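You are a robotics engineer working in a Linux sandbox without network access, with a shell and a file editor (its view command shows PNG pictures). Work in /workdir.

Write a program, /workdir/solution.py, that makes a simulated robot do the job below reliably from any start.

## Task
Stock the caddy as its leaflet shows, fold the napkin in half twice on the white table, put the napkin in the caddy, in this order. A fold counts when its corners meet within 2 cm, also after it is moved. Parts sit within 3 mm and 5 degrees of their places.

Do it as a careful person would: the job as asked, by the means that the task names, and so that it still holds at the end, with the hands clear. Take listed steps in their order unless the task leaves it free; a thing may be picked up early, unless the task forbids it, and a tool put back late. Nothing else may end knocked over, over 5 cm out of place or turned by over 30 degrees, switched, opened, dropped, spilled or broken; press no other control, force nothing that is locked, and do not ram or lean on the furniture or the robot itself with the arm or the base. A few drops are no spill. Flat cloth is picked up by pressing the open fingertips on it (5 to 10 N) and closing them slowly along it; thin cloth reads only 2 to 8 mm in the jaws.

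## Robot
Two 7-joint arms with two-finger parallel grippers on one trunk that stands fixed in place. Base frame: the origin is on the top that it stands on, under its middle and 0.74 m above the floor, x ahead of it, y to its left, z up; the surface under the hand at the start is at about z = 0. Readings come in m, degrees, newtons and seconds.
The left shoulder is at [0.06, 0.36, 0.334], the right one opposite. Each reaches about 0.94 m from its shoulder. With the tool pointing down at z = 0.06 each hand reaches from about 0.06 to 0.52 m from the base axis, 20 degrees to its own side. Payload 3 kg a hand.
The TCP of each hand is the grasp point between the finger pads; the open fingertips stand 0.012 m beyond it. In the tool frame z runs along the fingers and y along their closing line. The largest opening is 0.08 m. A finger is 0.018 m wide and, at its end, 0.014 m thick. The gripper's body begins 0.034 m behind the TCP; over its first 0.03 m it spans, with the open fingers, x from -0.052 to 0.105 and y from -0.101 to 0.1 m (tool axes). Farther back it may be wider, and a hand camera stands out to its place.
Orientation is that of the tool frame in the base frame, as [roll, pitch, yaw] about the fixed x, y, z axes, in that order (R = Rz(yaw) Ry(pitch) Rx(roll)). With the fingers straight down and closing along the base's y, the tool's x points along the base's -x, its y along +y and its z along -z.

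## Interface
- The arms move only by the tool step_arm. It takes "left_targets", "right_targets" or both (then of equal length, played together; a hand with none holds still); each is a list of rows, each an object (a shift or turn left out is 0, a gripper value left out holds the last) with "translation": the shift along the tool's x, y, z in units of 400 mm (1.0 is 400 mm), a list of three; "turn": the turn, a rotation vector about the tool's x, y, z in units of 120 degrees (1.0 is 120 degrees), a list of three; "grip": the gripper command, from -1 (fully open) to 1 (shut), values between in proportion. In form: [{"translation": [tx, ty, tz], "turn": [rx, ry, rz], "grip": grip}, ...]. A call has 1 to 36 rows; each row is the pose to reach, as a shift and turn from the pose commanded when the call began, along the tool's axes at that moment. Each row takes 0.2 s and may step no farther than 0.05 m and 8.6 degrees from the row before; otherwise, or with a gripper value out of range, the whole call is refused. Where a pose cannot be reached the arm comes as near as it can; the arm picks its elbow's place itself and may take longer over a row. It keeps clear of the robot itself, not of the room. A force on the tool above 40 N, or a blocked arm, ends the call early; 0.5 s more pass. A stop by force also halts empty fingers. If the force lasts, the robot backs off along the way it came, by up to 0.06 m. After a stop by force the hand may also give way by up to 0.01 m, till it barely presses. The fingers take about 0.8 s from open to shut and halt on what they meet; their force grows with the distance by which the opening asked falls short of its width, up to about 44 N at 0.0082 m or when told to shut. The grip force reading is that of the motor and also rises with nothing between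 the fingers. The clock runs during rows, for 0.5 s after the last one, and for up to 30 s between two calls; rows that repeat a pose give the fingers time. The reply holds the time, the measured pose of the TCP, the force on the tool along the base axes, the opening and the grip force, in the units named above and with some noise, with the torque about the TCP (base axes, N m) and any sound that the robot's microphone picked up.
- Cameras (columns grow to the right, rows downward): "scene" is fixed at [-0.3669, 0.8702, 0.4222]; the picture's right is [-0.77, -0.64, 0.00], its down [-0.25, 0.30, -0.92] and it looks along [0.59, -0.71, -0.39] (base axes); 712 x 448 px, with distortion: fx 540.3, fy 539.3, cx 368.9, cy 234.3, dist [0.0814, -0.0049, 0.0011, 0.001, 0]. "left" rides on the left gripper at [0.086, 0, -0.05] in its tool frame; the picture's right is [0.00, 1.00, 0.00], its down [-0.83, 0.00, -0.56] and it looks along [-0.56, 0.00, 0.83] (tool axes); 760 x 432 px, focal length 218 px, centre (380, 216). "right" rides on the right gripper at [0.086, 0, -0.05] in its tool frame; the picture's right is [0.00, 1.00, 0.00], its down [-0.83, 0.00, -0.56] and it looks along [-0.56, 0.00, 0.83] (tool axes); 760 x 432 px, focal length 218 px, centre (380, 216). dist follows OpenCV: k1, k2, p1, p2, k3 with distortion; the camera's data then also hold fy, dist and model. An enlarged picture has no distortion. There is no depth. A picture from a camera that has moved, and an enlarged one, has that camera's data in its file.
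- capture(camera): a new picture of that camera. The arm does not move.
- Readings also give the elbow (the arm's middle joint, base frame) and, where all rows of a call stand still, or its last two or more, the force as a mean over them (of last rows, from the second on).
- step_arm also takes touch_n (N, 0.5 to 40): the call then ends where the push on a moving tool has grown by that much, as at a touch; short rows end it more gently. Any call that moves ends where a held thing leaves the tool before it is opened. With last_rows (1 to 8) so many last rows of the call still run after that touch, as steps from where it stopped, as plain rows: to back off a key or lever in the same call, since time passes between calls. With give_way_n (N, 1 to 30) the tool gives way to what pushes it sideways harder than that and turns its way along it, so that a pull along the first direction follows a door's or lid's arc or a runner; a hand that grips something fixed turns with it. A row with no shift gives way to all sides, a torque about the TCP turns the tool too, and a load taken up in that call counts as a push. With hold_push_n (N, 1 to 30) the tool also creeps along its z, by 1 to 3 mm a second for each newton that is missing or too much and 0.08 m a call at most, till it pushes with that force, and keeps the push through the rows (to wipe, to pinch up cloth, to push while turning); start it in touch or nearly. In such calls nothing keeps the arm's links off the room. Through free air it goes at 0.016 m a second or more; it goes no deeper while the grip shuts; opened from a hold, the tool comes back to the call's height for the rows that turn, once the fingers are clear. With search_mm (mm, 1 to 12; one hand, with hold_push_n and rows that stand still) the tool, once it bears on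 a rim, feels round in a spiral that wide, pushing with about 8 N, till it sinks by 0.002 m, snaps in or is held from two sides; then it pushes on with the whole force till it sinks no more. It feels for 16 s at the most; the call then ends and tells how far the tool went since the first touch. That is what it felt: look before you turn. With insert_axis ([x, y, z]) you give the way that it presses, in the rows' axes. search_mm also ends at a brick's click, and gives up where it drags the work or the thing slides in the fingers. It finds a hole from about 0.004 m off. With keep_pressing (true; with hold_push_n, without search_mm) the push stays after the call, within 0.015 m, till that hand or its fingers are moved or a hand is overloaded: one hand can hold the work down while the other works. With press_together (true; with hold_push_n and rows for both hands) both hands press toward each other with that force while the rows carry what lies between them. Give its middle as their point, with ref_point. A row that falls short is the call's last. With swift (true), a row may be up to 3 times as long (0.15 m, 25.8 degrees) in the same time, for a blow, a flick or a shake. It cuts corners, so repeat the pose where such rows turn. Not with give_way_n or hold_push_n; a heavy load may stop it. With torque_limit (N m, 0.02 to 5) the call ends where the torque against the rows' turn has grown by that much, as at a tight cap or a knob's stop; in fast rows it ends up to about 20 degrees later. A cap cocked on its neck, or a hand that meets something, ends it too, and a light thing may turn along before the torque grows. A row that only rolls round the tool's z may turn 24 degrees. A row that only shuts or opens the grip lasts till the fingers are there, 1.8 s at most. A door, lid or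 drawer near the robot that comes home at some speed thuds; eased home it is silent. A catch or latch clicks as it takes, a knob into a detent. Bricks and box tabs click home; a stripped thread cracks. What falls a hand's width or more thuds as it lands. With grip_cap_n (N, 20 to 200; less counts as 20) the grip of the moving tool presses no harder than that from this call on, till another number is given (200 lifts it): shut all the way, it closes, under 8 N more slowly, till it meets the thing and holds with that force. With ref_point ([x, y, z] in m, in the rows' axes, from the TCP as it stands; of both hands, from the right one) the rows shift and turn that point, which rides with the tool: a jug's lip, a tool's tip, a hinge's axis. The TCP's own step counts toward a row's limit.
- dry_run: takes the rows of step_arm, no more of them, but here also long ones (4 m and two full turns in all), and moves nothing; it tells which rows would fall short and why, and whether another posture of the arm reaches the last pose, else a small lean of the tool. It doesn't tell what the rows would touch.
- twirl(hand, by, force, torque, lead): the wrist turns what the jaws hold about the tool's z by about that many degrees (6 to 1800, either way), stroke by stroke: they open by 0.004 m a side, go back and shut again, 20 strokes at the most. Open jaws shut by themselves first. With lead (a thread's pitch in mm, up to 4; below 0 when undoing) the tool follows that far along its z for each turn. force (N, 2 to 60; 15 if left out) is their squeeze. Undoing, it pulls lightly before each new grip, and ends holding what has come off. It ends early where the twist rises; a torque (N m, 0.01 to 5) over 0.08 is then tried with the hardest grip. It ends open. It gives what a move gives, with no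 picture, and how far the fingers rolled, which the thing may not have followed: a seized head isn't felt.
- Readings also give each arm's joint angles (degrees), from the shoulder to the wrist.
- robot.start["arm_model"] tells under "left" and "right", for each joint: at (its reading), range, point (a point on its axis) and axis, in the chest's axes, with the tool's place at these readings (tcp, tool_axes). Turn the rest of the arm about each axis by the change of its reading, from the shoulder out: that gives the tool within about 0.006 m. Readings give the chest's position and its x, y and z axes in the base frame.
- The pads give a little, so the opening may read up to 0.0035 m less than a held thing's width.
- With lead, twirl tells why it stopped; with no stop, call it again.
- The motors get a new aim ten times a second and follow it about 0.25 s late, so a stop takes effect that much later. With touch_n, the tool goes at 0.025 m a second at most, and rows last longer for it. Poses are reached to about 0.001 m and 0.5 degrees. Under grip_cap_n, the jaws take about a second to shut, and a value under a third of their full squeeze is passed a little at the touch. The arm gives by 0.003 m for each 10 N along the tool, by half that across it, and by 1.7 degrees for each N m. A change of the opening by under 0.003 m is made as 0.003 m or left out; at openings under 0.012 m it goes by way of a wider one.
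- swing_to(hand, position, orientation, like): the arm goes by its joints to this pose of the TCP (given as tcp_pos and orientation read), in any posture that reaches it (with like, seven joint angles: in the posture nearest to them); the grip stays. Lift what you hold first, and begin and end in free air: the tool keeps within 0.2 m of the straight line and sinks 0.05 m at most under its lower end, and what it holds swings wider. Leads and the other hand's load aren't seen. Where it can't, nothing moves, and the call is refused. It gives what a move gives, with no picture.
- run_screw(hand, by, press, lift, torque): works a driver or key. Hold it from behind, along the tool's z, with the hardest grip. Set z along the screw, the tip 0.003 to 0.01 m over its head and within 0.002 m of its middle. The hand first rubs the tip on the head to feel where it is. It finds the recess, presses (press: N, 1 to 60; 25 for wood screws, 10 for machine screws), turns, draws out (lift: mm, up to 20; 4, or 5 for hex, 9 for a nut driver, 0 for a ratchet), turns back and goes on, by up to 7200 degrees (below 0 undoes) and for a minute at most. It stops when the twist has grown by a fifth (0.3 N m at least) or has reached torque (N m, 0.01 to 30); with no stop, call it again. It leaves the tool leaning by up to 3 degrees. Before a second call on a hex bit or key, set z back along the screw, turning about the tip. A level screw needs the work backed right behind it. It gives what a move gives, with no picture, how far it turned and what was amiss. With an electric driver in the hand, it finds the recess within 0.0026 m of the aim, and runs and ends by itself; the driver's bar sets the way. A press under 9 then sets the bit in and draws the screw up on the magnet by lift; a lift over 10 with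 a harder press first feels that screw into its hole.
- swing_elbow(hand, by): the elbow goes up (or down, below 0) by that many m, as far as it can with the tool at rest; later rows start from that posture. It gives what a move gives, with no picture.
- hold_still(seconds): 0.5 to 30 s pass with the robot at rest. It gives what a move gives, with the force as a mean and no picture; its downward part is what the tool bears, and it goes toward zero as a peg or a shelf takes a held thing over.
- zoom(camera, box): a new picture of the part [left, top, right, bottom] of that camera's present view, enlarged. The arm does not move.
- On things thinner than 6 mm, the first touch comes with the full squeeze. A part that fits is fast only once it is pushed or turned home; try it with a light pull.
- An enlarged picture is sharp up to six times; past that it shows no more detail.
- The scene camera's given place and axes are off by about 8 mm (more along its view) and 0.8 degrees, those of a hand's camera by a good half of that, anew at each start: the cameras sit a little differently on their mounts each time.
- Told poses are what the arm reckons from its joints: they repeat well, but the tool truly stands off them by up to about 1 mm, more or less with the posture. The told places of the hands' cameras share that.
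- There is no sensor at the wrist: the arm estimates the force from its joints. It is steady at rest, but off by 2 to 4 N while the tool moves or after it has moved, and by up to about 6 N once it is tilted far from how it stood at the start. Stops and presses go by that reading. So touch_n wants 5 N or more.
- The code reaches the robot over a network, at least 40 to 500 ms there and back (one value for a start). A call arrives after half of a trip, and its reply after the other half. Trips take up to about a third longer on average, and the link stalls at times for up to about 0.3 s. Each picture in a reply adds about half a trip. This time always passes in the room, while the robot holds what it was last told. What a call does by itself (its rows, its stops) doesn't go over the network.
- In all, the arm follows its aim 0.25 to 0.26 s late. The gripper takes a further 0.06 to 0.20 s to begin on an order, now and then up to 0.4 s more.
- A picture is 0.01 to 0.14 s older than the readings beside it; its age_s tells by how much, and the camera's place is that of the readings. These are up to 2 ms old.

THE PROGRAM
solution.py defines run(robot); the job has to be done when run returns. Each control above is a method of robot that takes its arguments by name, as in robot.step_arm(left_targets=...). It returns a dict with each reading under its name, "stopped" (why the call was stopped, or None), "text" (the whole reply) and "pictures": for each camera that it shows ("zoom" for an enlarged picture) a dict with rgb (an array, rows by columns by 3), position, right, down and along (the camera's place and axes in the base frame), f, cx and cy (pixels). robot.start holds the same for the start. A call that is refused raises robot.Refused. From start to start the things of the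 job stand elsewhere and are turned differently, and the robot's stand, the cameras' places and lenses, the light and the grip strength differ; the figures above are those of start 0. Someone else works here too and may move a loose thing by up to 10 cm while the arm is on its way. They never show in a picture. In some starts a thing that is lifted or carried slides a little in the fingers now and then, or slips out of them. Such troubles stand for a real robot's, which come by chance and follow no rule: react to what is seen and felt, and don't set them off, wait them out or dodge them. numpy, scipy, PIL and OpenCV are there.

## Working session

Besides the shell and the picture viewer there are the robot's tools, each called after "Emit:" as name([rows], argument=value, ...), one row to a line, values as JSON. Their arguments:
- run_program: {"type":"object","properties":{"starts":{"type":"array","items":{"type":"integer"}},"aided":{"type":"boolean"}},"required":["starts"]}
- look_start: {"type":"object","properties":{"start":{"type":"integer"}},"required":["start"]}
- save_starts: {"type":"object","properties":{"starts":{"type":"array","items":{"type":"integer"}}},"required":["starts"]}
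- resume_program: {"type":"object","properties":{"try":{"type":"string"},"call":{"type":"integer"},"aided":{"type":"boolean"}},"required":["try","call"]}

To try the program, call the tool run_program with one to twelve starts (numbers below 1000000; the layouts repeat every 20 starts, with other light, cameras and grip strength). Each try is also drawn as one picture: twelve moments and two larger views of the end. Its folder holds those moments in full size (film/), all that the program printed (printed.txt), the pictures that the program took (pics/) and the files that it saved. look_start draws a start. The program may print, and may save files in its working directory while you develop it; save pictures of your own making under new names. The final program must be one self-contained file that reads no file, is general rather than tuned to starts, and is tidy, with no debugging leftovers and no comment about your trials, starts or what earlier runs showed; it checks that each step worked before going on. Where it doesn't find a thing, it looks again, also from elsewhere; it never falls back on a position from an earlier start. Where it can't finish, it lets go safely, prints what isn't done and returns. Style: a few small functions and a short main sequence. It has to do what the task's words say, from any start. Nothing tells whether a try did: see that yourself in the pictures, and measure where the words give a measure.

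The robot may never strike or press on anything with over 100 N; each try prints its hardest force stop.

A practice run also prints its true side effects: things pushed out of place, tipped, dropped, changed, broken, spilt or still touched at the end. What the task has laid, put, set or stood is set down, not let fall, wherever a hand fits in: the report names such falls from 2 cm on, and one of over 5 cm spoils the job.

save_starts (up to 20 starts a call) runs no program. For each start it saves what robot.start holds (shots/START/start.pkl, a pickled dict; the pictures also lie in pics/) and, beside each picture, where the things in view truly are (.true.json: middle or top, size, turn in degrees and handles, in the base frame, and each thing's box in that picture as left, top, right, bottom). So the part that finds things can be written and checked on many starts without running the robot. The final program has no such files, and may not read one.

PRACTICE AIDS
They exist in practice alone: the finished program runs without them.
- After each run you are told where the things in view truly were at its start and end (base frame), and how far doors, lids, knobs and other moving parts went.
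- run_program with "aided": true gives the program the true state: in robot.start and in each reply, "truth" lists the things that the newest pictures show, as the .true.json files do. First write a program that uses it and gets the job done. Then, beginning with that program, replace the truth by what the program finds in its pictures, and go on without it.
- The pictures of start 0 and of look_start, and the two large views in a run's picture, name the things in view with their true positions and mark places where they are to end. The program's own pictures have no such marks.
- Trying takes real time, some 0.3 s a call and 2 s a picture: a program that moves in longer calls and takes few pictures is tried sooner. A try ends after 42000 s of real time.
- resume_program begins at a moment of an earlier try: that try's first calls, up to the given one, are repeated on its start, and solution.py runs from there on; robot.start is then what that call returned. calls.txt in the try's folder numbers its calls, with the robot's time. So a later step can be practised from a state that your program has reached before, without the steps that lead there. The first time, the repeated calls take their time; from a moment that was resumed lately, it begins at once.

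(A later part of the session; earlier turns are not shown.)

Emit:
run_program(starts=[42,43,44,45,46,47,48,49,50,51,52,53], aided=true)

```text
start 42: the program ran to its end; ended at 1102 s after 564 calls; force stops 0; side effects: tc napkin is still touched; picture: runs/094_start42/film.png
truly, at the start (base frame, m): white salt shaker middle [0.402, -0.447, 0.04], turned 90.0 degrees; black pepper shaker middle [0.402, -0.52, 0.04], turned 90.0 degrees; hot sauce bottle middle [0.402, -0.593, 0.064], turned -90.0 degrees; honey pot middle [0.328, -0.56, 0.031], turned 90.0 degrees; honey pot lid middle [0.328, -0.48, 0.021], turned 90.0 degrees; steel shaker cap middle [0.254, -0.447, 0.014], turned 90.0 degrees; steel shaker cap middle [0.254, -0.52, 0.014], turned 90.0 degrees; black sauce cap middle [0.254, -0.593, 0.015], turned 90.0 degrees; napkin middle [0.411, -0.239, 0.024], its own corners [[0.364, -0.354, 0.004], [0.411, -0.261, 0.001], [0.502, -0.132, 0.001], [0.342, -0.228, 0.006]], 22% lying open; white table top [0.365, -0.085, 0.0], turned -90.0 degrees; caddy top [0.328, -0.52, 0.006], turned -90.0 degrees; leaflet middle [0.632, 0.228, 0.133], turned -94.0 degrees; wooden table caddy middle [0.357, -0.52, 0.011], turned -90.0 degrees; folded beige shorts middle [0.346, 0.325, 0.024], turned -89.0 degrees; blue shorts middle [0.334, 0.352, 0.04], its own corners (two of the hem, then the upper outer ends) [[0.391, 0.168, 0.034], [0.407, 0.186, 0.042], [0.487, 0.3, 0.033], [0.487, 0.289, 0.042]], the middle of its top edge [0.495, 0.48, 0.048], 33% lying open
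truly, at the end (base frame, m): white salt shaker middle [0.478, -0.432, 0.04], turned 90.0 degrees; black pepper shaker middle [0.478, -0.49, 0.04], turned 89.0 degrees; hot sauce bottle middle [0.478, -0.549, 0.064], turned -91.0 degrees; steel shaker cap middle [0.478, -0.432, 0.072], turned 90.0 degrees; steel shaker cap middle [0.478, -0.49, 0.072], turned 89.0 degrees; napkin middle [0.364, 0.026, 0.021], its own corners [[0.448, -0.042, 0.001], [0.291, 0.172, 0.047], [0.403, 0.032, 0.004], [0.395, -0.087, 0.001]], 31% lying open; white table top [0.365, -0.085, 0.0], turned -90.0 degrees; caddy top [0.328, -0.52, 0.006], turned -90.0 degrees; folded beige shorts middle [0.346, 0.325, 0.024], turned -89.0 degrees; blue shorts middle [0.334, 0.352, 0.04], its own corners (two of the hem, then the upper outer ends) [[0.391, 0.168, 0.034], [0.407, 0.186, 0.042], [0.487, 0.3, 0.033], [0.487, 0.289, 0.042]], the middle of its top edge [0.495, 0.48, 0.048], 33% lying open; folded grey shorts middle [0.338, 0.322, 0.008], turned -91.0 degrees; leaflet middle [0.632, 0.228, 0.133], turned -94.0 degrees; red jar lid middle [0.296, 0.593, 0.011], turned 90.0 degrees; green jar lid middle [0.374, 0.593, 0.011], turned 90.0 degrees; blue jar lid middle [0.218, 0.593, 0.011], turned 90.0 degrees

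start 43: the program ran to its end; ended at 195 s after 131 calls; force stops 0; side effects: none; picture: runs/094_start43/film.png
truly, at the start (base frame, m): white salt shaker middle [0.402, -0.447, 0.04], turned 90.0 degrees; black pepper shaker middle [0.402, -0.52, 0.04], turned 90.0 degrees; hot sauce bottle middle [0.402, -0.593, 0.064], turned -90.0 degrees; honey pot middle [0.328, -0.56, 0.031], turned 90.0 degrees; honey pot lid middle [0.328, -0.48, 0.021], turned 90.0 degrees; napkin middle [0.411, -0.239, 0.024], its own corners [[0.364, -0.354, 0.004], [0.411, -0.261, 0.001], [0.502, -0.132, 0.001], [0.342, -0.228, 0.006]], 22% lying open; white table top [0.365, -0.085, 0.0], turned -90.0 degrees; caddy top [0.328, -0.52, 0.006], turned -90.0 degrees; wooden table caddy middle [0.357, -0.52, 0.011], turned -90.0 degrees; leaflet middle [0.643, 0.222, 0.133], turned -90.0 degrees
truly, at the end (base frame, m): white salt shaker middle [0.478, -0.432, 0.04], turned 91.0 degrees; black pepper shaker middle [0.477, -0.49, 0.04], turned 90.0 degrees; hot sauce bottle middle [0.478, -0.549, 0.064], turned -91.0 degrees; honey pot middle [0.477, -0.607, 0.031], turned 92.0 degrees; honey pot lid middle [0.477, -0.607, 0.065], turned 90.0 degrees; steel shaker cap middle [0.437, -0.479, 0.024], turned -36.0 degrees; steel shaker cap middle [0.254, -0.52, 0.014], turned 90.0 degrees; black sauce cap middle [0.254, -0.593, 0.015], turned 90.0 degrees; napkin middle [0.411, -0.239, 0.024], its own corners [[0.364, -0.354, 0.004], [0.411, -0.261, 0.001], [0.502, -0.132, 0.001], [0.342, -0.228, 0.006]], 22% lying open; white table top [0.365, -0.085, 0.0], turned -90.0 degrees; caddy top [0.328, -0.52, 0.006], turned -90.0 degrees; wooden table caddy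 middle [0.357, -0.52, 0.011], turned -90.0 degrees; blue shorts middle [0.334, 0.352, 0.04], its own corners (two of the hem, then the upper outer ends) [[0.391, 0.168, 0.034], [0.407, 0.186, 0.042], [0.487, 0.3, 0.033], [0.487, 0.289, 0.042]], the middle of its top edge [0.495, 0.48, 0.048], 33% lying open; folded beige shorts middle [0.346, 0.325, 0.024], turned -89.0 degrees; folded grey shorts middle [0.338, 0.322, 0.008], turned -91.0 degrees; leaflet middle [0.643, 0.222, 0.133], turned -90.0 degrees

start 44: the program ran to its end; ended at 1102 s after 550 calls; force stops 0; side effects: tc napkin is still touched; picture: runs/094_start44/film.png
truly, at the start (base frame, m): white salt shaker middle [0.402, -0.447, 0.04], turned 90.0 degrees; black pepper shaker middle [0.402, -0.52, 0.04], turned 90.0 degrees; hot sauce bottle middle [0.402, -0.593, 0.064], turned -90.0 degrees; honey pot middle [0.328, -0.56, 0.031], turned 90.0 degrees; honey pot lid middle [0.328, -0.48, 0.021], turned 90.0 degrees; steel shaker cap middle [0.254, -0.447, 0.014], turned 90.0 degrees; steel shaker cap middle [0.254, -0.52, 0.014], turned 90.0 degrees; black sauce cap middle [0.254, -0.593, 0.015], turned 90.0 degrees; napkin middle [0.411, -0.239, 0.024], its own corners [[0.364, -0.354, 0.004], [0.411, -0.261, 0.001], [0.502, -0.132, 0.001], [0.342, -0.228, 0.006]], 22% lying open; white table top [0.365, -0.085, 0.0], turned -90.0 degrees; caddy top [0.328, -0.52, 0.006], turned -90.0 degrees; wooden table caddy middle [0.357, -0.52, 0.011], turned -90.0 degrees; leaflet middle [0.649, 0.197, 0.133], turned -92.0 degrees
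truly, at the end (base frame, m): white salt shaker middle [0.478, -0.432, 0.04], turned 91.0 degrees; black pepper shaker middle [0.478, -0.492, 0.04], turned 90.0 degrees; hot sauce bottle middle [0.477, -0.549, 0.064], turned -88.0 degrees; honey pot middle [0.479, -0.606, 0.031], turned 90.0 degrees; steel shaker cap middle [0.478, -0.432, 0.072], turned 90.0 degrees; steel shaker cap middle [0.478, -0.492, 0.072], turned 87.0 degrees; napkin middle [0.393, -0.153, 0.004], its own corners [[0.344, 0.025, 0.008], [0.344, 0.021, 0.001], [0.556, -0.231, 0.001], [0.559, -0.228, 0.003]], 48% lying open; white table top [0.365, -0.085, 0.0], turned -90.0 degrees; caddy top [0.329, -0.52, 0.006], turned -90.0 degrees; wooden table caddy middle [0.358, -0.52, 0.011], turned -90.0 degrees; folded beige shorts middle [0.346, 0.325, 0.024], turned -89.0 degrees; folded grey shorts middle [0.338, 0.322, 0.008], turned -91.0 degrees; blue shorts middle [0.334, 0.352, 0.04], its own corners (two of the hem, then the upper outer ends) [[0.391, 0.168, 0.034], [0.407, 0.186, 0.042], [0.487, 0.3, 0.033], [0.487, 0.289, 0.042]], the middle of its top edge [0.495, 0.48, 0.048], 33% lying open

start 45: the program ran to its end; ended at 1102 s after 535 calls; force stops 0; side effects: tc napkin is still touched; picture: runs/094_start45/film.png
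truly, at the start (base frame, m): white salt shaker middle [0.402, -0.447, 0.04], turned 90.0 degrees; black pepper shaker middle [0.402, -0.52, 0.04], turned 90.0 degrees; hot sauce bottle middle [0.402, -0.593, 0.064], turned -90.0 degrees; honey pot middle [0.328, -0.56, 0.031], turned 90.0 degrees; honey pot lid middle [0.328, -0.48, 0.021], turned 90.0 degrees; steel shaker cap middle [0.254, -0.447, 0.014], turned 90.0 degrees; steel shaker cap middle [0.254, -0.52, 0.014], turned 90.0 degrees; black sauce cap middle [0.254, -0.593, 0.015], turned 90.0 degrees; napkin middle [0.411, -0.239, 0.024], its own corners [[0.364, -0.354, 0.004], [0.411, -0.261, 0.001], [0.502, -0.132, 0.001], [0.342, -0.228, 0.006]], 22% lying open; white table top [0.365, -0.085, 0.0], turned -90.0 degrees; caddy top [0.328, -0.52, 0.006], turned -90.0 degrees; wooden table caddy middle [0.357, -0.52, 0.011], turned -90.0 degrees; leaflet middle [0.651, 0.173, 0.133], turned -89.0 degrees
truly, at the end (base frame, m): white salt shaker middle [0.478, -0.433, 0.04], turned 91.0 degrees; black pepper shaker middle [0.479, -0.49, 0.04], turned 91.0 degrees; hot sauce bottle middle [0.478, -0.548, 0.064], turned -90.0 degrees; honey pot middle [0.477, -0.608, 0.031], turned 90.0 degrees; honey pot lid middle [0.478, -0.608, 0.065], turned 90.0 degrees; steel shaker cap middle [0.478, -0.433, 0.072], turned 90.0 degrees; steel shaker cap middle [0.479, -0.49, 0.072], turned 90.0 degrees; black sauce cap middle [0.478, -0.548, 0.115], turned 89.0 degrees; napkin middle [0.446, -0.093, 0.208], its own corners [[0.351, 0.034, 0.346], [0.39, 0.004, 0.077], [0.531, -0.214, 0.034], [0.562, -0.183, 0.356]], 15% lying open; white table top [0.365, -0.085, 0.0], turned -90.0 degrees; caddy top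 [0.329, -0.52, 0.006], turned -90.0 degrees; leaflet middle [0.651, 0.173, 0.133], turned -89.0 degrees

start 46: the program ran to its end; ended at 1100 s after 571 calls; force stops 0; side effects: tc napkin is still touched; picture: runs/094_start46/film.png
truly, at the start (base frame, m): white salt shaker middle [0.402, -0.447, 0.04], turned 90.0 degrees; black pepper shaker middle [0.402, -0.52, 0.04], turned 90.0 degrees; hot sauce bottle middle [0.402, -0.593, 0.064], turned -90.0 degrees; honey pot middle [0.328, -0.56, 0.031], turned 90.0 degrees; honey pot lid middle [0.328, -0.48, 0.021], turned 90.0 degrees; steel shaker cap middle [0.254, -0.447, 0.014], turned 90.0 degrees; steel shaker cap middle [0.254, -0.52, 0.014], turned 90.0 degrees; black sauce cap middle [0.254, -0.593, 0.015], turned 90.0 degrees; napkin middle [0.411, -0.239, 0.024], its own corners [[0.364, -0.354, 0.004], [0.411, -0.261, 0.001], [0.502, -0.132, 0.001], [0.342, -0.228, 0.006]], 22% lying open; white table top [0.365, -0.085, 0.0], turned -90.0 degrees; caddy top [0.328, -0.52, 0.006], turned -90.0 degrees; wooden table caddy middle [0.357, -0.52, 0.011], turned -90.0 degrees; leaflet middle [0.67, 0.295, 0.133], turned -87.0 degrees
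truly, at the end (base frame, m): white salt shaker middle [0.477, -0.431, 0.04], turned 90.0 degrees; black pepper shaker middle [0.477, -0.49, 0.04], turned 94.0 degrees; hot sauce bottle middle [0.478, -0.549, 0.064], turned -91.0 degrees; steel shaker cap middle [0.477, -0.431, 0.072], turned 90.0 degrees; steel shaker cap middle [0.477, -0.49, 0.072], turned 87.0 degrees; napkin middle [0.389, -0.208, 0.018], its own corners [[0.411, -0.095, 0.003], [0.246, -0.137, 0.01], [0.501, -0.123, 0.001], [0.506, -0.328, 0.013]], 39% lying open; white table top [0.365, -0.085, 0.0], turned -90.0 degrees; caddy top [0.328, -0.52, 0.006], turned -90.0 degrees; wooden table caddy middle [0.357, -0.52, 0.011], turned -90.0 degrees

start 47: the program ran to its end; ended at 1101 s after 545 calls; force stops 0; side effects: none; picture: runs/094_start47/film.png
truly, at the start (base frame, m): white salt shaker middle [0.402, -0.447, 0.04], turned 90.0 degrees; black pepper shaker middle [0.402, -0.52, 0.04], turned 90.0 degrees; hot sauce bottle middle [0.402, -0.593, 0.064], turned -90.0 degrees; honey pot middle [0.328, -0.56, 0.031], turned 90.0 degrees; honey pot lid middle [0.328, -0.48, 0.021], turned 90.0 degrees; steel shaker cap middle [0.254, -0.447, 0.014], turned 90.0 degrees; steel shaker cap middle [0.254, -0.52, 0.014], turned 90.0 degrees; black sauce cap middle [0.254, -0.593, 0.015], turned 90.0 degrees; napkin middle [0.411, -0.239, 0.024], its own corners [[0.364, -0.354, 0.004], [0.411, -0.261, 0.001], [0.502, -0.132, 0.001], [0.342, -0.228, 0.006]], 22% lying open; white table top [0.365, -0.085, 0.0], turned -90.0 degrees; caddy top [0.328, -0.52, 0.006], turned -90.0 degrees; wooden table caddy middle [0.357, -0.52, 0.011], turned -90.0 degrees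; leaflet middle [0.639, 0.263, 0.133], turned -93.0 degrees
truly, at the end (base frame, m): white salt shaker middle [0.477, -0.433, 0.04], turned 90.0 degrees; black pepper shaker middle [0.478, -0.491, 0.04], turned 90.0 degrees; hot sauce bottle middle [0.478, -0.549, 0.064], turned -90.0 degrees; steel shaker cap middle [0.477, -0.433, 0.072], turned 90.0 degrees; steel shaker cap middle [0.478, -0.491, 0.072], turned 87.0 degrees; napkin middle [0.311, -0.1, 0.007], its own corners [[0.475, 0.001, 0.013], [0.417, -0.28, 0.001], [0.385, -0.111, 0.001], [0.219, -0.072, 0.02]], 52% lying open; white table top [0.365, -0.085, 0.0], turned -90.0 degrees; caddy top [0.328, -0.52, 0.006], turned -90.0 degrees; leaflet middle [0.639, 0.263, 0.133], turned -93.0 degrees; folded beige shorts middle [0.346, 0.325, 0.024], turned -89.0 degrees; folded grey shorts middle [0.338, 0.322, 0.008], turned -91.0 degrees; blue shorts middle [0.334, 0.352, 0.04], its own corners (two of the hem, then the upper outer ends) [[0.391, 0.168, 0.034], [0.407, 0.186, 0.042], [0.487, 0.3, 0.033], [0.487, 0.289, 0.042]], the middle of its top edge [0.495, 0.48, 0.048], 33% lying open

start 48: the program ran to its end; ended at 1105 s after 506 calls; force stops 1, the hardest at 51 N; side effects: tc napkin is still touched; picture: runs/094_start48/film.png
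truly, at the start (base frame, m): white salt shaker middle [0.402, -0.447, 0.04], turned 90.0 degrees; black pepper shaker middle [0.402, -0.52, 0.04], turned 90.0 degrees; hot sauce bottle middle [0.402, -0.593, 0.064], turned -90.0 degrees; honey pot middle [0.328, -0.56, 0.031], turned 90.0 degrees; honey pot lid middle [0.328, -0.48, 0.021], turned 90.0 degrees; steel shaker cap middle [0.254, -0.447, 0.014], turned 90.0 degrees; steel shaker cap middle [0.254, -0.52, 0.014], turned 90.0 degrees; black sauce cap middle [0.254, -0.593, 0.015], turned 90.0 degrees; napkin middle [0.411, -0.239, 0.024], its own corners [[0.364, -0.354, 0.004], [0.411, -0.261, 0.001], [0.502, -0.132, 0.001], [0.342, -0.228, 0.006]], 22% lying open; white table top [0.365, -0.085, 0.0], turned -90.0 degrees; caddy top [0.328, -0.52, 0.006], turned -90.0 degrees; leaflet middle [0.66, 0.186, 0.133], turned -88.0 degrees; wooden table caddy middle [0.357, -0.52, 0.011], turned -90.0 degrees
truly, at the end (base frame, m): white salt shaker middle [0.477, -0.432, 0.04], turned 91.0 degrees; black pepper shaker middle [0.478, -0.49, 0.04], turned 91.0 degrees; hot sauce bottle middle [0.478, -0.548, 0.064], turned -91.0 degrees; honey pot middle [0.477, -0.606, 0.031], turned 90.0 degrees; honey pot lid middle [0.477, -0.607, 0.065], turned 89.0 degrees; steel shaker cap middle [0.477, -0.432, 0.072], turned 91.0 degrees; steel shaker cap middle [0.478, -0.49, 0.072], turned 88.0 degrees; black sauce cap middle [0.478, -0.548, 0.115], turned 79.0 degrees; napkin middle [0.394, 0.008, 0.021], its own corners [[0.486, -0.193, 0.015], [0.419, 0.006, 0.001], [0.289, 0.194, 0.075], [0.406, -0.065, 0.006]], 33% lying open; white table top [0.365, -0.085, 0.0], turned -90.0 degrees; caddy top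 [0.329, -0.52, 0.006], turned -90.0 degrees; folded beige shorts middle [0.346, 0.325, 0.024], turned -89.0 degrees; blue shorts middle [0.334, 0.352, 0.04], its own corners (two of the hem, then the upper outer ends) [[0.391, 0.168, 0.034], [0.407, 0.186, 0.042], [0.487, 0.3, 0.033], [0.487, 0.289, 0.042]], the middle of its top edge [0.495, 0.48, 0.048], 33% lying open; folded grey shorts middle [0.338, 0.322, 0.008], turned -91.0 degrees; wooden table caddy middle [0.358, -0.52, 0.011], turned -90.0 degrees; leaflet middle [0.66, 0.186, 0.133], turned -88.0 degrees

start 49: the program ran to its end; ended at 1100 s after 530 calls; force stops 0; side effects: tc napkin is still touched; picture: runs/094_start49/film.png
truly, at the start (base frame, m): white salt shaker middle [0.402, -0.447, 0.04], turned 90.0 degrees; black pepper shaker middle [0.402, -0.52, 0.04], turned 90.0 degrees; hot sauce bottle middle [0.402, -0.593, 0.064], turned -90.0 degrees; honey pot middle [0.328, -0.56, 0.031], turned 90.0 degrees; honey pot lid middle [0.328, -0.48, 0.021], turned 90.0 degrees; steel shaker cap middle [0.254, -0.447, 0.014], turned 90.0 degrees; steel shaker cap middle [0.254, -0.52, 0.014], turned 90.0 degrees; black sauce cap middle [0.254, -0.593, 0.015], turned 90.0 degrees; napkin middle [0.411, -0.239, 0.024], its own corners [[0.364, -0.354, 0.004], [0.411, -0.261, 0.001], [0.502, -0.132, 0.001], [0.342, -0.228, 0.006]], 22% lying open; white table top [0.365, -0.085, 0.0], turned -90.0 degrees; caddy top [0.328, -0.52, 0.006], turned -90.0 degrees; wooden table caddy middle [0.357, -0.52, 0.011], turned -90.0 degrees; leaflet middle [0.626, 0.28, 0.133], turned -89.0 degrees
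truly, at the end (base frame, m): white salt shaker middle [0.477, -0.432, 0.04], turned 92.0 degrees; black pepper shaker middle [0.478, -0.49, 0.04], turned 90.0 degrees; hot sauce bottle middle [0.478, -0.549, 0.064], turned -91.0 degrees; steel shaker cap middle [0.477, -0.432, 0.072], turned 92.0 degrees; steel shaker cap middle [0.478, -0.49, 0.072], turned 90.0 degrees; napkin middle [0.371, -0.242, 0.023], its own corners [[0.419, -0.261, 0.005], [0.304, -0.107, 0.015], [0.358, -0.279, 0.006], [0.537, -0.31, 0.001]], 25% lying open; white table top [0.365, -0.085, 0.0], turned -90.0 degrees; caddy top [0.328, -0.52, 0.006], turned -90.0 degrees; wooden table caddy middle [0.357, -0.52, 0.011], turned -90.0 degrees

start 50: the program ran to its end; ended at 153 s after 83 calls; force stops 0; side effects: tc pepper is still touched; picture: runs/094_start50/film.png
truly, at the start (base frame, m): white salt shaker middle [0.402, -0.447, 0.04], turned 90.0 degrees; black pepper shaker middle [0.402, -0.52, 0.04], turned 90.0 degrees; hot sauce bottle middle [0.402, -0.593, 0.064], turned -90.0 degrees; honey pot middle [0.328, -0.56, 0.031], turned 90.0 degrees; honey pot lid middle [0.328, -0.48, 0.021], turned 90.0 degrees; steel shaker cap middle [0.254, -0.447, 0.014], turned 90.0 degrees; steel shaker cap middle [0.254, -0.52, 0.014], turned 90.0 degrees; black sauce cap middle [0.254, -0.593, 0.015], turned 90.0 degrees; napkin middle [0.411, -0.239, 0.024], its own corners [[0.364, -0.354, 0.004], [0.411, -0.261, 0.001], [0.502, -0.132, 0.001], [0.342, -0.228, 0.006]], 22% lying open; white table top [0.365, -0.085, 0.0], turned -90.0 degrees; caddy top [0.328, -0.52, 0.006], turned -90.0 degrees; wooden table caddy middle [0.357, -0.52, 0.011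], turned -90.0 degrees; leaflet middle [0.64, 0.301, 0.133], turned -91.0 degrees
truly, at the end (base frame, m): white salt shaker middle [0.476, -0.432, 0.04], turned 90.0 degrees; black pepper shaker middle [0.477, -0.49, 0.199], turned 92.0 degrees; hot sauce bottle middle [0.402, -0.593, 0.064], turned -90.0 degrees; honey pot middle [0.328, -0.56, 0.031], turned 90.0 degrees; honey pot lid middle [0.328, -0.48, 0.021], turned 90.0 degrees; steel shaker cap middle [0.254, -0.447, 0.014], turned 90.0 degrees; steel shaker cap middle [0.254, -0.52, 0.014], turned 90.0 degrees; black sauce cap middle [0.254, -0.593, 0.015], turned 90.0 degrees; napkin middle [0.411, -0.239, 0.024], its own corners [[0.364, -0.354, 0.004], [0.411, -0.261, 0.001], [0.502, -0.132, 0.001], [0.342, -0.228, 0.006]], 22% lying open; caddy top [0.328, -0.52, 0.006], turned -90.0 degrees; wooden table caddy middle [0.357, -0.52, 0.011], turned -90.0 degrees; blue shorts middle [0.334, 0.352, 0.04], its own corners (two of the hem, then the upper outer ends) [[0.391, 0.168, 0.034], [0.407, 0.186, 0.042], [0.487, 0.3, 0.033], [0.487, 0.289, 0.042]], the middle of its top edge [0.495, 0.48, 0.048], 33% lying open; folded beige shorts middle [0.346, 0.325, 0.024], turned -89.0 degrees; folded grey shorts middle [0.338, 0.322, 0.008], turned -91.0 degrees; leaflet middle [0.64, 0.301, 0.133], turned -91.0 degrees

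start 51: the program ran to its end; ended at 1105 s after 572 calls; force stops 0; side effects: tc napkin is still touched; picture: runs/094_start51/film.png
truly, at the start (base frame, m): white salt shaker middle [0.402, -0.447, 0.04], turned 90.0 degrees; black pepper shaker middle [0.402, -0.52, 0.04], turned 90.0 degrees; hot sauce bottle middle [0.402, -0.593, 0.064], turned -90.0 degrees; honey pot middle [0.328, -0.56, 0.031], turned 90.0 degrees; honey pot lid middle [0.328, -0.48, 0.021], turned 90.0 degrees; steel shaker cap middle [0.254, -0.447, 0.014], turned 90.0 degrees; steel shaker cap middle [0.254, -0.52, 0.014], turned 90.0 degrees; black sauce cap middle [0.254, -0.593, 0.015], turned 90.0 degrees; napkin middle [0.411, -0.239, 0.024], its own corners [[0.363, -0.354, 0.004], [0.411, -0.261, 0.001], [0.502, -0.132, 0.001], [0.342, -0.228, 0.006]], 22% lying open; white table top [0.365, -0.085, 0.0], turned -90.0 degrees; caddy top [0.328, -0.52, 0.006], turned -90.0 degrees; wooden table caddy middle [0.357, -0.52, 0.011], turned -90.0 degrees; leaflet middle [0.65, 0.236, 0.133], turned -101.0 degrees
truly, at the end (base frame, m): white salt shaker middle [0.477, -0.433, 0.04], turned 95.0 degrees; black pepper shaker middle [0.478, -0.491, 0.04], turned 90.0 degrees; hot sauce bottle middle [0.477, -0.55, 0.064], turned -91.0 degrees; steel shaker cap middle [0.477, -0.433, 0.072], turned 95.0 degrees; steel shaker cap middle [0.478, -0.491, 0.072], turned 89.0 degrees; napkin middle [0.412, -0.178, 0.004], its own corners [[0.445, -0.331, 0.021], [0.243, -0.151, 0.025], [0.452, -0.069, 0.009], [0.562, -0.203, 0.012]], 61% lying open; white table top [0.365, -0.085, 0.0], turned -90.0 degrees; caddy top [0.328, -0.52, 0.006], turned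 -90.0 degrees; wooden table caddy middle [0.357, -0.52, 0.011], turned -90.0 degrees; leaflet middle [0.65, 0.236, 0.133], turned -101.0 degrees; folded beige shorts middle [0.346, 0.325, 0.024], turned -89.0 degrees; folded grey shorts middle [0.338, 0.322, 0.008], turned -91.0 degrees; blue shorts middle [0.334, 0.352, 0.04], its own corners (two of the hem, then the upper outer ends) [[0.391, 0.168, 0.034], [0.407, 0.186, 0.042], [0.487, 0.3, 0.033], [0.487, 0.289, 0.042]], the middle of its top edge [0.495, 0.479, 0.048], 33% lying open

start 52: the program ran to its end; ended at 137 s after 82 calls; force stops 0; side effects: tc pepper is still touched; picture: runs/094_start52/film.png
truly, at the start (base frame, m): white salt shaker middle [0.402, -0.447, 0.04], turned 90.0 degrees; black pepper shaker middle [0.402, -0.52, 0.04], turned 90.0 degrees; hot sauce bottle middle [0.402, -0.593, 0.064], turned -90.0 degrees; honey pot middle [0.328, -0.56, 0.031], turned 90.0 degrees; honey pot lid middle [0.328, -0.48, 0.021], turned 90.0 degrees; steel shaker cap middle [0.254, -0.447, 0.014], turned 90.0 degrees; steel shaker cap middle [0.254, -0.52, 0.014], turned 90.0 degrees; black sauce cap middle [0.254, -0.593, 0.015], turned 90.0 degrees; napkin middle [0.411, -0.239, 0.024], its own corners [[0.364, -0.354, 0.004], [0.411, -0.261, 0.001], [0.502, -0.132, 0.001], [0.342, -0.228, 0.006]], 22% lying open; white table top [0.365, -0.085, 0.0], turned -90.0 degrees; caddy top [0.328, -0.52, 0.006], turned -90.0 degrees; wooden table caddy middle [0.357, -0.52, 0.011], turned -90.0 degrees; leaflet middle [0.625, 0.179, 0.133], turned -93.0 degrees
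truly, at the end (base frame, m): white salt shaker middle [0.477, -0.433, 0.04], turned 90.0 degrees; black pepper shaker middle [0.478, -0.491, 0.199], turned 90.0 degrees; hot sauce bottle middle [0.402, -0.593, 0.064], turned -90.0 degrees; honey pot middle [0.328, -0.56, 0.031], turned 90.0 degrees; honey pot lid middle [0.328, -0.48, 0.021], turned 90.0 degrees; steel shaker cap middle [0.254, -0.447, 0.014], turned 90.0 degrees; steel shaker cap middle [0.254, -0.52, 0.014], turned 90.0 degrees; black sauce cap middle [0.254, -0.593, 0.015], turned 90.0 degrees; napkin middle [0.411, -0.239, 0.024], its own corners [[0.364, -0.354, 0.004], [0.411, -0.261, 0.001], [0.502, -0.132, 0.001], [0.342, -0.228, 0.006]], 22% lying open; white table top [0.365, -0.085, 0.0], turned -90.0 degrees; caddy top [0.328, -0.52, 0.006], turned -90.0 degrees; wooden table caddy middle [0.357, -0.52, 0.011], turned -90.0 degrees; blue shorts middle [0.334, 0.352, 0.04], its own corners (two of the hem, then the upper outer ends) [[0.391, 0.168, 0.034], [0.407, 0.186, 0.042], [0.487, 0.3, 0.033], [0.487, 0.289, 0.042]], the middle of its top edge [0.495, 0.48, 0.048], 33% lying open; folded beige shorts middle [0.346, 0.325, 0.024], turned -89.0 degrees; folded grey shorts middle [0.338, 0.322, 0.008], turned -91.0 degrees; leaflet middle [0.625, 0.179, 0.133], turned -93.0 degrees

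start 53: the program ran to its end; ended at 1102 s after 549 calls; force stops 0; side effects: tc napkin is still touched; picture: runs/094_start53/film.png
truly, at the start (base frame, m): white salt shaker middle [0.402, -0.447, 0.04], turned 90.0 degrees; black pepper shaker middle [0.402, -0.52, 0.04], turned 90.0 degrees; hot sauce bottle middle [0.402, -0.593, 0.064], turned -90.0 degrees; honey pot middle [0.328, -0.56, 0.031], turned 90.0 degrees; honey pot lid middle [0.328, -0.48, 0.021], turned 90.0 degrees; steel shaker cap middle [0.254, -0.447, 0.014], turned 90.0 degrees; steel shaker cap middle [0.254, -0.52, 0.014], turned 90.0 degrees; black sauce cap middle [0.254, -0.593, 0.015], turned 90.0 degrees; napkin middle [0.411, -0.239, 0.024], its own corners [[0.364, -0.354, 0.004], [0.411, -0.261, 0.001], [0.502, -0.132, 0.001], [0.342, -0.228, 0.006]], 22% lying open; white table top [0.365, -0.085, 0.0], turned -90.0 degrees; caddy top [0.328, -0.52, 0.006], turned -90.0 degrees; wooden table caddy middle [0.357, -0.52, 0.011], turned -90.0 degrees; leaflet middle [0.671, 0.192, 0.133], turned -86.0 degrees
truly, at the end (base frame, m): white salt shaker middle [0.478, -0.432, 0.04], turned 91.0 degrees; black pepper shaker middle [0.478, -0.491, 0.04], turned 90.0 degrees; hot sauce bottle middle [0.478, -0.548, 0.064], turned -90.0 degrees; honey pot middle [0.478, -0.606, 0.031], turned 93.0 degrees; honey pot lid middle [0.477, -0.606, 0.065], turned 92.0 degrees; steel shaker cap middle [0.478, -0.432, 0.072], turned 90.0 degrees; steel shaker cap middle [0.478, -0.491, 0.072], turned 86.0 degrees; black sauce cap middle [0.478, -0.548, 0.115], turned 90.0 degrees; napkin middle [0.441, -0.1, 0.239], its own corners [[0.394, 0.002, 0.074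], [0.351, 0.042, 0.368], [0.577, -0.158, 0.326], [0.558, -0.176, 0.108]], 20% lying open; white table top [0.365, -0.085, 0.0], turned -90.0 degrees; caddy top [0.328, -0.52, 0.006], turned -90.0 degrees; leaflet middle [0.671, 0.192, 0.133], turned -86.0 degrees
```

```bash
cd /workdir && for s in 42 44 45 46 47 48 49 51 53; do echo "=== $s"; grep -E "MOUNT|GAPS.*(close2|TRAY)|TIME|TROUBLE|Trouble|overhang|CADDY" runs/094_start$s/printed.txt | cut -c1-170; done
```

```text
=== 42
MOUNT [0.00321, 0.00426, -0.0058, 0.00409, -0.00158, -0.00112] Caddy(x=np.float64(0.3556193652647473), y=np.float64(-0.5199835665777136), angle=np.float64(0.1788380860170
TROUBLE the napkin is not between the fingers
TROUBLE no second corner came bare
   overhang -2.4
   GAPS close2 {'01': 5, '02': 9, '03': 4, '12': 5, '13': 7, '23': 10}
CADDY Caddy(x=np.float64(0.3566070029496804), y=np.float64(-0.5169825036456539), angle=np.float64(-0.7240435200258446)) [0.00318, 0.00478, -0.00572, 0.00089, -0.00144, -0
   GAPS TRAY {'01': 1, '02': 24, '03': 4, '12': 25, '13': 3, '23': 26}
TIME 595.4 [-0.0362 -0.0224 -0.0126 -0.0251]
TROUBLE no second corner came bare
TROUBLE no second corner came bare
TROUBLE the right hand finds no bare hem
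TROUBLE a move ended early: out of reach
=== 44
MOUNT [0.00623, 0.00161, -6e-05, 0.00348, -0.0059, -0.0024] Caddy(x=np.float64(0.3571848849625887), y=np.float64(-0.5195200296715589), angle=np.float64(-0.120535807278145
TROUBLE the napkin is not between the fingers
TROUBLE the napkin is not between the fingers
TROUBLE the napkin is not between the fingers
TROUBLE no second corner came bare
TROUBLE the napkin is not between the fingers
TROUBLE the napkin is not between the fingers
TROUBLE no second corner came bare
=== 45
MOUNT [0.00617, -0.00305, 0.00598, -0.00451, -0.00459, -0.00293] Caddy(x=np.float64(0.3565539499803909), y=np.float64(-0.5186261241935076), angle=np.float64(-0.2177780734
TROUBLE no second corner came bare
TROUBLE the napkin is not between the fingers
TROUBLE no second corner came bare
TROUBLE the napkin is not between the fingers
TROUBLE the napkin cannot be handled where it lies
TROUBLE the napkin cannot be handled where it lies
TROUBLE the napkin cannot be handled where it lies
TROUBLE the right hand finds no bare hem
TROUBLE no second corner came bare
TROUBLE the napkin cannot be handled where it lies
TROUBLE the napkin cannot be handled where it lies
TROUBLE the right hand finds no bare hem
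TROUBLE no second corner came bare
TROUBLE swing_to was refused: it found no way there; nothing moved
TROUBLE a move ended early: out of reach
=== 46
TROUBLE a move ended early: stopped in row 4 (right hand): the held thing left the tool; the commanded pose is now the measured one
MOUNT [0.00038, 0.00101, 0.00484, -0.00578, -0.00125, -0.0003] Caddy(x=np.float64(0.35527475067111036), y=np.float64(-0.5177426710966243), angle=np.float64(-0.02903299124
TROUBLE the right hand finds no bare hem
TROUBLE the napkin is not between the fingers
TROUBLE the napkin is not between the fingers
TROUBLE the napkin is not between the fingers
TROUBLE the napkin is not between the fingers
TROUBLE the napkin is not between the fingers
TROUBLE the napkin cannot be handled where it lies
TROUBLE the right hand finds no bare hem
TROUBLE the napkin cannot be handled where it lies
TROUBLE the napkin cannot be handled where it lies
TROUBLE the napkin cannot be handled where it lies
TROUBLE the right hand finds no bare hem
TROUBLE no second corner came bare
=== 47
TROUBLE the right arm cannot make a move safely
TROUBLE the right arm cannot make a move safely
MOUNT [0.0014, 0.00087, 0.00097, 0.00261, 0.00089, 0.00175] Caddy(x=np.float64(0.3558887523681663), y=np.float64(-0.5197748033924001), angle=np.float64(-0.079464979885869
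TROUBLE a move ended early: out of reach
TROUBLE no second corner came bare
TROUBLE the napkin is not between the fingers
TROUBLE the napkin is not between the fingers
TROUBLE the napkin cannot be handled where it lies
TROUBLE the napkin cannot be handled where it lies
TROUBLE the napkin cannot be handled where it lies
TROUBLE the right hand finds no bare hem
TROUBLE a move ended early: out of reach
TROUBLE the napkin is not between the fingers
TROUBLE swing_to was refused: it found no way there; nothing moved
TROUBLE the right hand finds no bare hem
TROUBLE a move ended early: out of reach
=== 48
MOUNT [0.00188, 0.00082, -0.00263, 0.00457, 0.00024, -4e-05] Caddy(x=np.float64(0.35580107812457074), y=np.float64(-0.5183372729863466), angle=np.float64(-0.4768754166161
TROUBLE the napkin is not between the fingers
TROUBLE the napkin is not between the fingers
TROUBLE the napkin is not between the fingers
TROUBLE the napkin is not between the fingers
TROUBLE the right hand finds no bare hem
TROUBLE the napkin is not between the fingers
TROUBLE no second corner came bare
TROUBLE the napkin cannot be handled where it lies
TROUBLE the napkin cannot be handled where it lies
TROUBLE the napkin cannot be handled where it lies
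TROUBLE the right hand finds no bare hem
TROUBLE the napkin cannot be handled where it lies
TROUBLE the napkin cannot be handled where it lies
TROUBLE the napkin cannot be handled where it lies
TROUBLE the right hand finds no bare hem
TROUBLE a pinch ended early: stopped in row 8 (left hand): the force on the tool passed its limit at 51 N (the readings are from after the stop); the commanded pose is no
TROUBLE no second corner came bare
=== 49
TROUBLE a move ended early: stopped in row 4 (right hand): the held thing left the tool; the commanded pose is now the measured one
MOUNT [-0.00226, 0.00307, -0.00252, 0.00549, 0.00406, 0.00213] Caddy(x=np.float64(0.35533293922118936), y=np.float64(-0.5203857591588181), angle=np.float64(0.359847415132
TROUBLE the right hand finds no bare hem
TROUBLE no second corner came bare
   overhang 0.7
   GAPS close2 {'01': 30, '02': 15, '03': 10, '12': 26, '13': 29, '23': 9}
CADDY Caddy(x=np.float64(0.35657624266428706), y=np.float64(-0.5185524001116386), angle=np.float64(-0.31323086780616904)) [-0.00268, 0.00382, -0.00349, 0.00321, 0.00394, 
   GAPS TRAY {'01': 13, '02': 16, '03': 7, '12': 20, '13': 13, '23': 15}
TIME 902.2 [-0.0223 -0.0312 -0.0297 -0.012 ]
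=== 51
MOUNT [-0.00296, 0.00234, -0.00024, -0.00137, 0.00795, 0.00501] Caddy(x=np.float64(0.35668391392604065), y=np.float64(-0.5195632418707369), angle=np.float64(-0.0416555775
TROUBLE the napkin is not between the fingers
TROUBLE a move ended early: stopped in row 11 (right hand): the held thing left the tool; the commanded pose is now the measured one
TROUBLE no second corner came bare
TROUBLE no second corner came bare
TROUBLE the napkin cannot be handled where it lies
TROUBLE the napkin cannot be handled where it lies
TROUBLE the right hand finds no bare hem
TROUBLE no second corner came bare
TROUBLE the napkin is not between the fingers
=== 53
MOUNT [0.00329, 0.00415, -0.00452, 0.00642, 0.00129, -0.00059] Caddy(x=np.float64(0.3566744989502266), y=np.float64(-0.5195745641604858), angle=np.float64(0.1914265141426
TROUBLE the napkin is not between the fingers
TROUBLE no second corner came bare
TROUBLE the right hand finds no bare hem
TROUBLE a move ended early: out of reach
TROUBLE a move ended early: out of reach
TROUBLE no second corner came bare
TROUBLE a move ended early: out of reach
TROUBLE the napkin cannot be handled where it lies
TROUBLE the napkin cannot be handled where it lies
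TROUBLE the right hand finds no bare hem
TROUBLE a move ended early: stopped in row 5 (right hand): the held thing left the tool; the commanded pose is now the measured one
TROUBLE a move ended early: stopped in row 6 (left hand): the held thing left the tool; the commanded pose is now the measured one
```

```bash
cd /workdir && for s in 43 50 52; do echo "=== $s"; tail -25 runs/094_start$s/printed.txt | cut -c1-220; done; cat exp/cl.py; cat src/40_stock.py
```

```text
=== 43
honey pot 84.4
     sighted [ 0.2 -0.5] 0.49/0.49
     sighted [1.9 0. ] 0.50/0.50
     lowered [0 0] -1.4
     sighted [-0.9  0.7] 0.42/0.42
honey pot lid 103.2
     sighted [-0.   0.7] 0.53/0.53
     sighted [1.2 0.1] 0.49/0.49
     lowered [0 0] 0.3
     sighted [0. 1.] 0.43/0.43
salt cap 120.7
     sighted [-0.2 -0. ] 0.60/0.60
TROUBLE a move ended early: stopped in row 9 (right hand): the held thing left the tool; the commanded pose is now the measured one
     search 0.53/0.31     search 0.31/0.22     search 0.54/0.11salt cap 152.3
TROUBLE there is no safe way to move the salt cap
     search 0.52/0.32     search 0.32/0.21     search 0.55/0.11salt cap 173.8
TROUBLE there is no safe way to move the salt cap
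     search 0.51/0.31     search 0.31/0.20     search 0.58/0.10salt cap 195.2
TROUBLE there is no safe way to move the salt cap
EXC Trouble('there is no safe way to move the salt cap') [('run', 1207), ('main', 1270), ('stock_caddy', 619), ('plan_transfer', 541)]
real 320.85510659217834 21:36:30
.
.
.
                                                                                                                                                                                                                            
=== 50
     lowered [0 0] 1.1
     sighted [-0.4  0.7] 0.48/0.48
pepper shaker 49.0
     sighted [-0.2 -0.2] 0.46/0.46
     sighted [ 0.8 -0.1] 0.50/0.50
   elbow right [-42, 14, 22, 149, -17, 19, 115]
TROUBLE the right arm cannot make a move safely
     search 0.17/0.03     search 0.56/0.13     search 0.48/0.12     search 0.50/0.25     search 0.25/0.15     search 0.42/0.15pepper shaker 91.0
     sighted [ 1.4 -0.5] 0.59/0.59
   elbow right [-55, -10, 39, 148, 10, 40, 96]
TROUBLE the right arm cannot make a move safely
     search 0.20/0.02     search 0.52/0.13     search 0.48/0.12     search 0.49/0.27     search 0.27/0.16     search 0.40/0.12pepper shaker 118.4
     sighted [ 1.2 -0.8] 0.57/0.57
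   elbow right [-66, -12, 50, 148, 14, 41, 92]
TROUBLE the right arm cannot make a move safely
     search 0.20/0.02     search 0.52/0.13     search 0.48/0.13     search 0.54/0.29     search 0.29/0.17     search 0.37/0.12pepper shaker 147.2
     sighted [ 1.3 -0.6] 0.60/0.60
   elbow right [-66, -12, 49, 148, 14, 41, 93]
TROUBLE the right arm cannot make a move safely
EXC Trouble('the right arm cannot make a move safely') [('run', 1207), ('main', 1270), ('stock_caddy', 622), ('place', 593), ('lower_into_place', 579), ('settle', 212), ('move', 207), ('travel', 195), ('prepare', 186)]
real 293.1530992984772 21:36:03
.
.
.
                                                                                                                                                                                                                            
=== 52
     lowered [0 0] -0.2
     sighted [ 0.2 -0.9] 0.49/0.49
pepper shaker 45.8
     sighted [-0.1 -0. ] 0.44/0.44
     sighted [1.2 0.3] 0.47/0.47
   elbow right [-43, 14, 22, 149, -16, 19, 114]
TROUBLE the right arm cannot make a move safely
     search 0.20/0.01     search 0.43/0.16     search 0.43/0.07     search 0.54/0.26     search 0.26/0.16     search 0.41/0.11pepper shaker 81.4
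     sighted [0.4 0.3] 0.54/0.54
   elbow right [-55, -10, 38, 148, 9, 40, 96]
TROUBLE the right arm cannot make a move safely
     search 0.19/0.01     search 0.47/0.16     search 0.47/0.08     search 0.55/0.24     search 0.24/0.18     search 0.38/0.12pepper shaker 106.6
     sighted [0.7 0.2] 0.56/0.56
   elbow right [-65, -12, 49, 148, 14, 41, 93]
TROUBLE the right arm cannot make a move safely
     search 0.19/0.01     search 0.44/0.16     search 0.42/0.09     search 0.59/0.25     search 0.25/0.18     search 0.34/0.12pepper shaker 131.6
     sighted [ 0.8 -0.3] 0.55/0.55
   elbow right [-62, -11, 46, 147, 12, 41, 94]
TROUBLE the right arm cannot make a move safely
EXC Trouble('the right arm cannot make a move safely') [('run', 1207), ('main', 1270), ('stock_caddy', 622), ('place', 593), ('lower_into_place', 579), ('settle', 212), ('move', 207), ('travel', 195), ('prepare', 186)]
real 272.8292238712311 21:35:43
.
.
.
                                                                                                                                                                                                                            

def P(*v): return np.array(v,float)
def vu(p): return np.round(1000*(np.array(p)[...,:2]-BENCH)@BENCH_AXES.T).astype(int).tolist()
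def nap(a,tag=''):
    t=truth(a,'napkin')
    if t:
        c=np.array(t[0]['own_corners'])
        print('   T',tag,vu(c),'z',np.round(c[:,2]*1000).astype(int),'open',t[0]['lies_open'],'top',t[0]['top_z'])
        return c
def gaps(c,tag=''):
    if c is not None: print('   GAPS',tag,{f'{i}{j}':int(1000*length(c[i]-c[j])) for i,j in combinations(range(4),2) if length(c[i]-c[j])<0.12})
_look=look
KIND=['survey']
def look(a,*x):
    v=_look(a,*x); note(a,KIND[0])
    if KIND[0]!='survey': nap(a,KIND[0])
    return v
def shot(a,tag,cam='right',box=None):
    a.call('zoom',camera=cam,box=box) if box else a.call('capture',camera=cam)
    note(a,tag); return nap(a,tag)
def corners(a):
    t=truth(a,'napkin'); return np.array(t[0]['own_corners']) if t else None
def draglay(a,h,d,drop,run,z1=0.02):
    p=a.pose(h)
    return [p.height(drop+0.03).shifted(-0.02*d),p.height(drop+0.03).shifted((run-drop-0.05)*d),p.height(drop-0.02).shifted((run-drop+0.02)*d),p.height(0.035).shifted((run-0.025)*d),p.height(z1).shifted(run*d)]
def begin(a):
    s=which(a); a.mount=np.array(MOUNTS[s]); a.swing('left',ASIDE['left']); return s

def cz(a,tag):
    t=truth(a,'napkin')
    if t: c=np.array(t[0]['own_corners']); print('  ',tag,str(vu(c)).replace(', ',','),np.round(1000*c[:,2]).astype(int),t[0]['top_z'])


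# ---------------------------------------------------------------- stocking

OVER_PARTS = 0.16


def hand_points(gap):
    """Points that fill the fingers, the gripper's body, its camera and the wrist, in the tool's axes."""
    boxes = [((-0.009, 0.009), (gap / 2, gap / 2 + 0.014), (-0.01, 0.012)),
             ((-0.01, 0.01), (gap / 2, gap / 2 + 0.03), (-0.034, -0.015)),
             ((-0.03, 0.03), (0, 0.101), (-0.1, -0.034)),
             ((-0.055, -0.03), (0, 0.016), (-0.08, -0.045)),
             ((0.075, 0.11), (0, 0.016), (-0.08, -0.045)),
             ((0.03, 0.11), (0, 0.016), (-0.1, -0.07)),
             ((-0.05, 0.05), (0, 0.05), (-0.28, -0.27))]
    half = np.array([point for box in boxes
                     for point in product(*(np.linspace(*span, int(np.ptp(span) / 0.012) + 2) for span in box))])
    return np.vstack([half, half * (1, -1, 1)])


def clearance(pose, hand, caddy, standing):
    """The hand's room from the caddy and the parts. On the outer side it has to keep close over the caddy."""
    points = pose.place + pose.turn.apply(hand)
    spots, heights = points[:, :2], points[:, 2]
    frame = np.max([caddy.beyond(spots), -caddy.beyond(spots, TRAY_SIZE, TRAY_MIDDLE), heights - CADDY_TOP], 0)
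    room = [frame.min(), spots[:, 1].min() - caddy.corners[:, 1].min() + 0.045]
    for part, foot in standing.items():
        away, over = length(spots - foot[:2]), heights - foot[2]
        if length(pose.spot - foot[:2]) > 0.01:
            room += [np.maximum(away - part.radius, over - 0.65 * part.height).min(),
                     np.maximum(away - max(part.mark.radii) - 0.002, over - part.height).min()]
    return min(room)


def carrying_route(part, pick, put, standing):
    """From the grasp to above the place, no higher than it takes to pass over what stands near the way."""
    way = np.linspace(pick.spot, put.spot, 20)
    level = max(pick.z + 0.06, put.z + 0.045)
    for other, foot in standing.items():
        near = length(way - foot[:2]).min() < other.radius + part.radius + 0.015
        level = max(level, foot[2] + other.height + (part.grip_height + 0.015 if near else 0.005))
    bend = pick.shifted(0.15 * (put.spot - pick.spot)) if pick.tilt else pick
    lookout = put.z + (0.075 if part.seat == TRAY_FLOOR else 0.1)
    return [pick.shifted(up=0.025), bend.height(level), put.height(max(level, lookout))]


def plan_transfer(links, part, source, caddy, standing, tried):
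    """The roomiest and most upright way of holding the hand in which the arm can make the whole transfer."""
    hand = hand_points(part.grip_width + 0.014)
    options = []
    for tilt in (0, 5, 15, 25, 32):
        ends = [{yaw: links.unwound(Pose(*foot, yaw, tilt).shifted(up=part.grip_height)) for yaw in range(0, 360, 5)}
                for foot in (source, caddy.seat(part))]
        rooms = [{yaw: clearance(pose, hand, caddy, standing) for yaw, pose in end.items()} for end in ends]
        for yaw, spin in product(ends[0], range(-150, 181, 30)):
            pick, put = ends[0][yaw], ends[1][(yaw + spin) % 360]
            room = min(rooms[0][yaw], rooms[1][(yaw + spin) % 360], 0.01)
            strain = sum(abs(pose.yaw - heading(pose.spot - links.shoulder)) for pose in (pick, put))
            repeats = sum(abs(pick.yaw - other.yaw) < 40 and length(pick.spot - other.spot) < 0.005 for other in tried)
            if room > 0:
                options.append((tilt + abs(spin) + strain / 20 - 3000 * room + 50 * repeats, pick, put))
    hopeless = set()
    for _, pick, put in sorted(options):
        if pick not in hopeless:
            route = [pick, *carrying_route(part, pick, put, standing), put]
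            if links.follows(links.easy_posture(put), between([route[::-1]])[0], 2.5):
                return pick, put
            hopeless.add(pick)
    raise Trouble(f"there is no safe way to move the {part.name}")


def sighted(arms, mark, foot):
    """How far off its expected place a thing under the hand stands."""
    view = look(arms, foot[:2], 0.045, foot[2] + mark.height)
    found, score = pinpoint(view, mark, foot, 0.005)
    print('     sighted',np.round(1000*(found-foot)[:2],1),'%.2f/%.2f'%(score,pinpoint(view, mark, foot, 0.025)[1])) #DEBUG
    if score < max(0.17, 0.65 * pinpoint(view, mark, foot, 0.025)[1]):
        raise Trouble("something is not where it should stand")
    return (found - foot)[:2]


def holds(arms, part):
    return abs(arms.gap("right") - part.grip_width + 0.001) < 0.004


def take(arms, part, foot, pick, route):
    halfway = route[-1].shifted((pick.spot - route[-1].spot) / 2)
    arms.move("right", arms.pose("right").height(OVER_PARTS), halfway.height(OVER_PARTS), route[1],
              gap=part.grip_width + 0.014)
    pick = pick.shifted(sighted(arms, part.mark, foot))
    arms.settle("right", pick.height(foot[2] + part.height + 0.022))
    if arms.move("right", pick, speed=0.025, touch_n=8)["stopped"] and arms.pose("right").z > pick.z + 0.003:
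        raise Trouble(f"the fingers met something beside the {part.name}")
    arms.settle("right", pick)
    arms.grip(["right"], [0])
    if not holds(arms, part):
        raise Trouble(f"the {part.name} is not between the fingers")
    arms.move("right", *route[:2], route[2])


def lower_into_place(arms, part, put):
    """Lowers the part by touch. Where it meets a rim, it is lifted off and tried close by."""
    depth = (CADDY_TOP if part.seat == TRAY_FLOOR else TRAY_FLOOR + PARTS[part.hole].height) - part.seat
    ways = towards(put.yaw + np.array([0, 180, 90, 270, 45, 225, 135, 315]))
    for offset in [(0, 0), *(0.002 * ways[:4]), *(0.004 * ways)]:
        over = put.shifted(offset, depth + 0.01)
        arms.settle("right", arms.pose("right").height(over.z), over, speed=0.1)
        arms.move("right", put.shifted(offset, -0.005), speed=0.015, touch_n=6)
        print('     lowered',np.round(1000*np.array(offset),1),round(1000*(arms.pose('right').z-put.z),1)) #DEBUG
        if not holds(arms, part):
            raise Trouble(f"the {part.name} slipped out")
        if arms.pose("right").z < put.z + 0.55 * depth:
            return
    raise Trouble(f"the {part.name} does not go into its place")


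def place(arms, part, caddy, placed, put):
    if not holds(arms, part):
        raise Trouble(f"the {part.name} slipped out")
    offset = sighted(arms, *caddy.uppermost(part.hole, placed))
    lower_into_place(arms, part, put.shifted(offset))
    if part.name.endswith("cap"):
        reply = arms.grip(["right"], [0] * 8, hold_push_n=28, insert_axis=put.turn.inv().apply(-UP).tolist())
        if "snap" not in reply["text"] and arms.pose("right").z > put.z + 0.0005:
            raise Trouble(f"the {part.name} did not click")
    arms.grip(["right"], [part.grip_width + 0.012])
    arms.move("right", arms.pose("right").shifted(up=0.07))
    sighted(arms, part.mark, caddy.seat(part) + at(offset, 0))


def stock_caddy(arms):
    caddy, feet = survey(arms, [], PARTS)
    for count, part in enumerate(PARTS):
        placed, waiting = PARTS[:count], PARTS[count + 1:]
        in_hand, tried = False, []
        for tries_left in range(3, -1, -1):
            print(part.name,arms.now['time_s']) #DEBUG
            try:
                if in_hand:
                    put = put.shifted(caddy.seat(part)[:2] - put.spot)
                    arms.move("right", put.height(arms.pose("right").z))
                else:
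                    twin = min((other for other in feet if other.mark == part.mark and other not in placed),
                               key=lambda other: length(feet[other] - caddy.seat(part)))
                    feet[part], feet[twin] = feet[twin], feet[part]
                    standing = {other: feet[other] for other in waiting} | {other: caddy.seat(other) for other in placed}
                    pick, put = plan_transfer(arms.links["right"], part, feet[part], caddy, standing, tried)
                    tried.append(pick)
                    take(arms, part, feet[part], pick, carrying_route(part, pick, put, standing))
                place(arms, part, caddy, placed, put)
                break
            except Trouble:
                if not tries_left:
                    raise
                in_hand = holds(arms, part)
                arms.move("right", arms.pose("right").height(0.2))
                caddy, feet = survey(arms, placed, waiting if in_hand else [part, *waiting])
    return caddy
```

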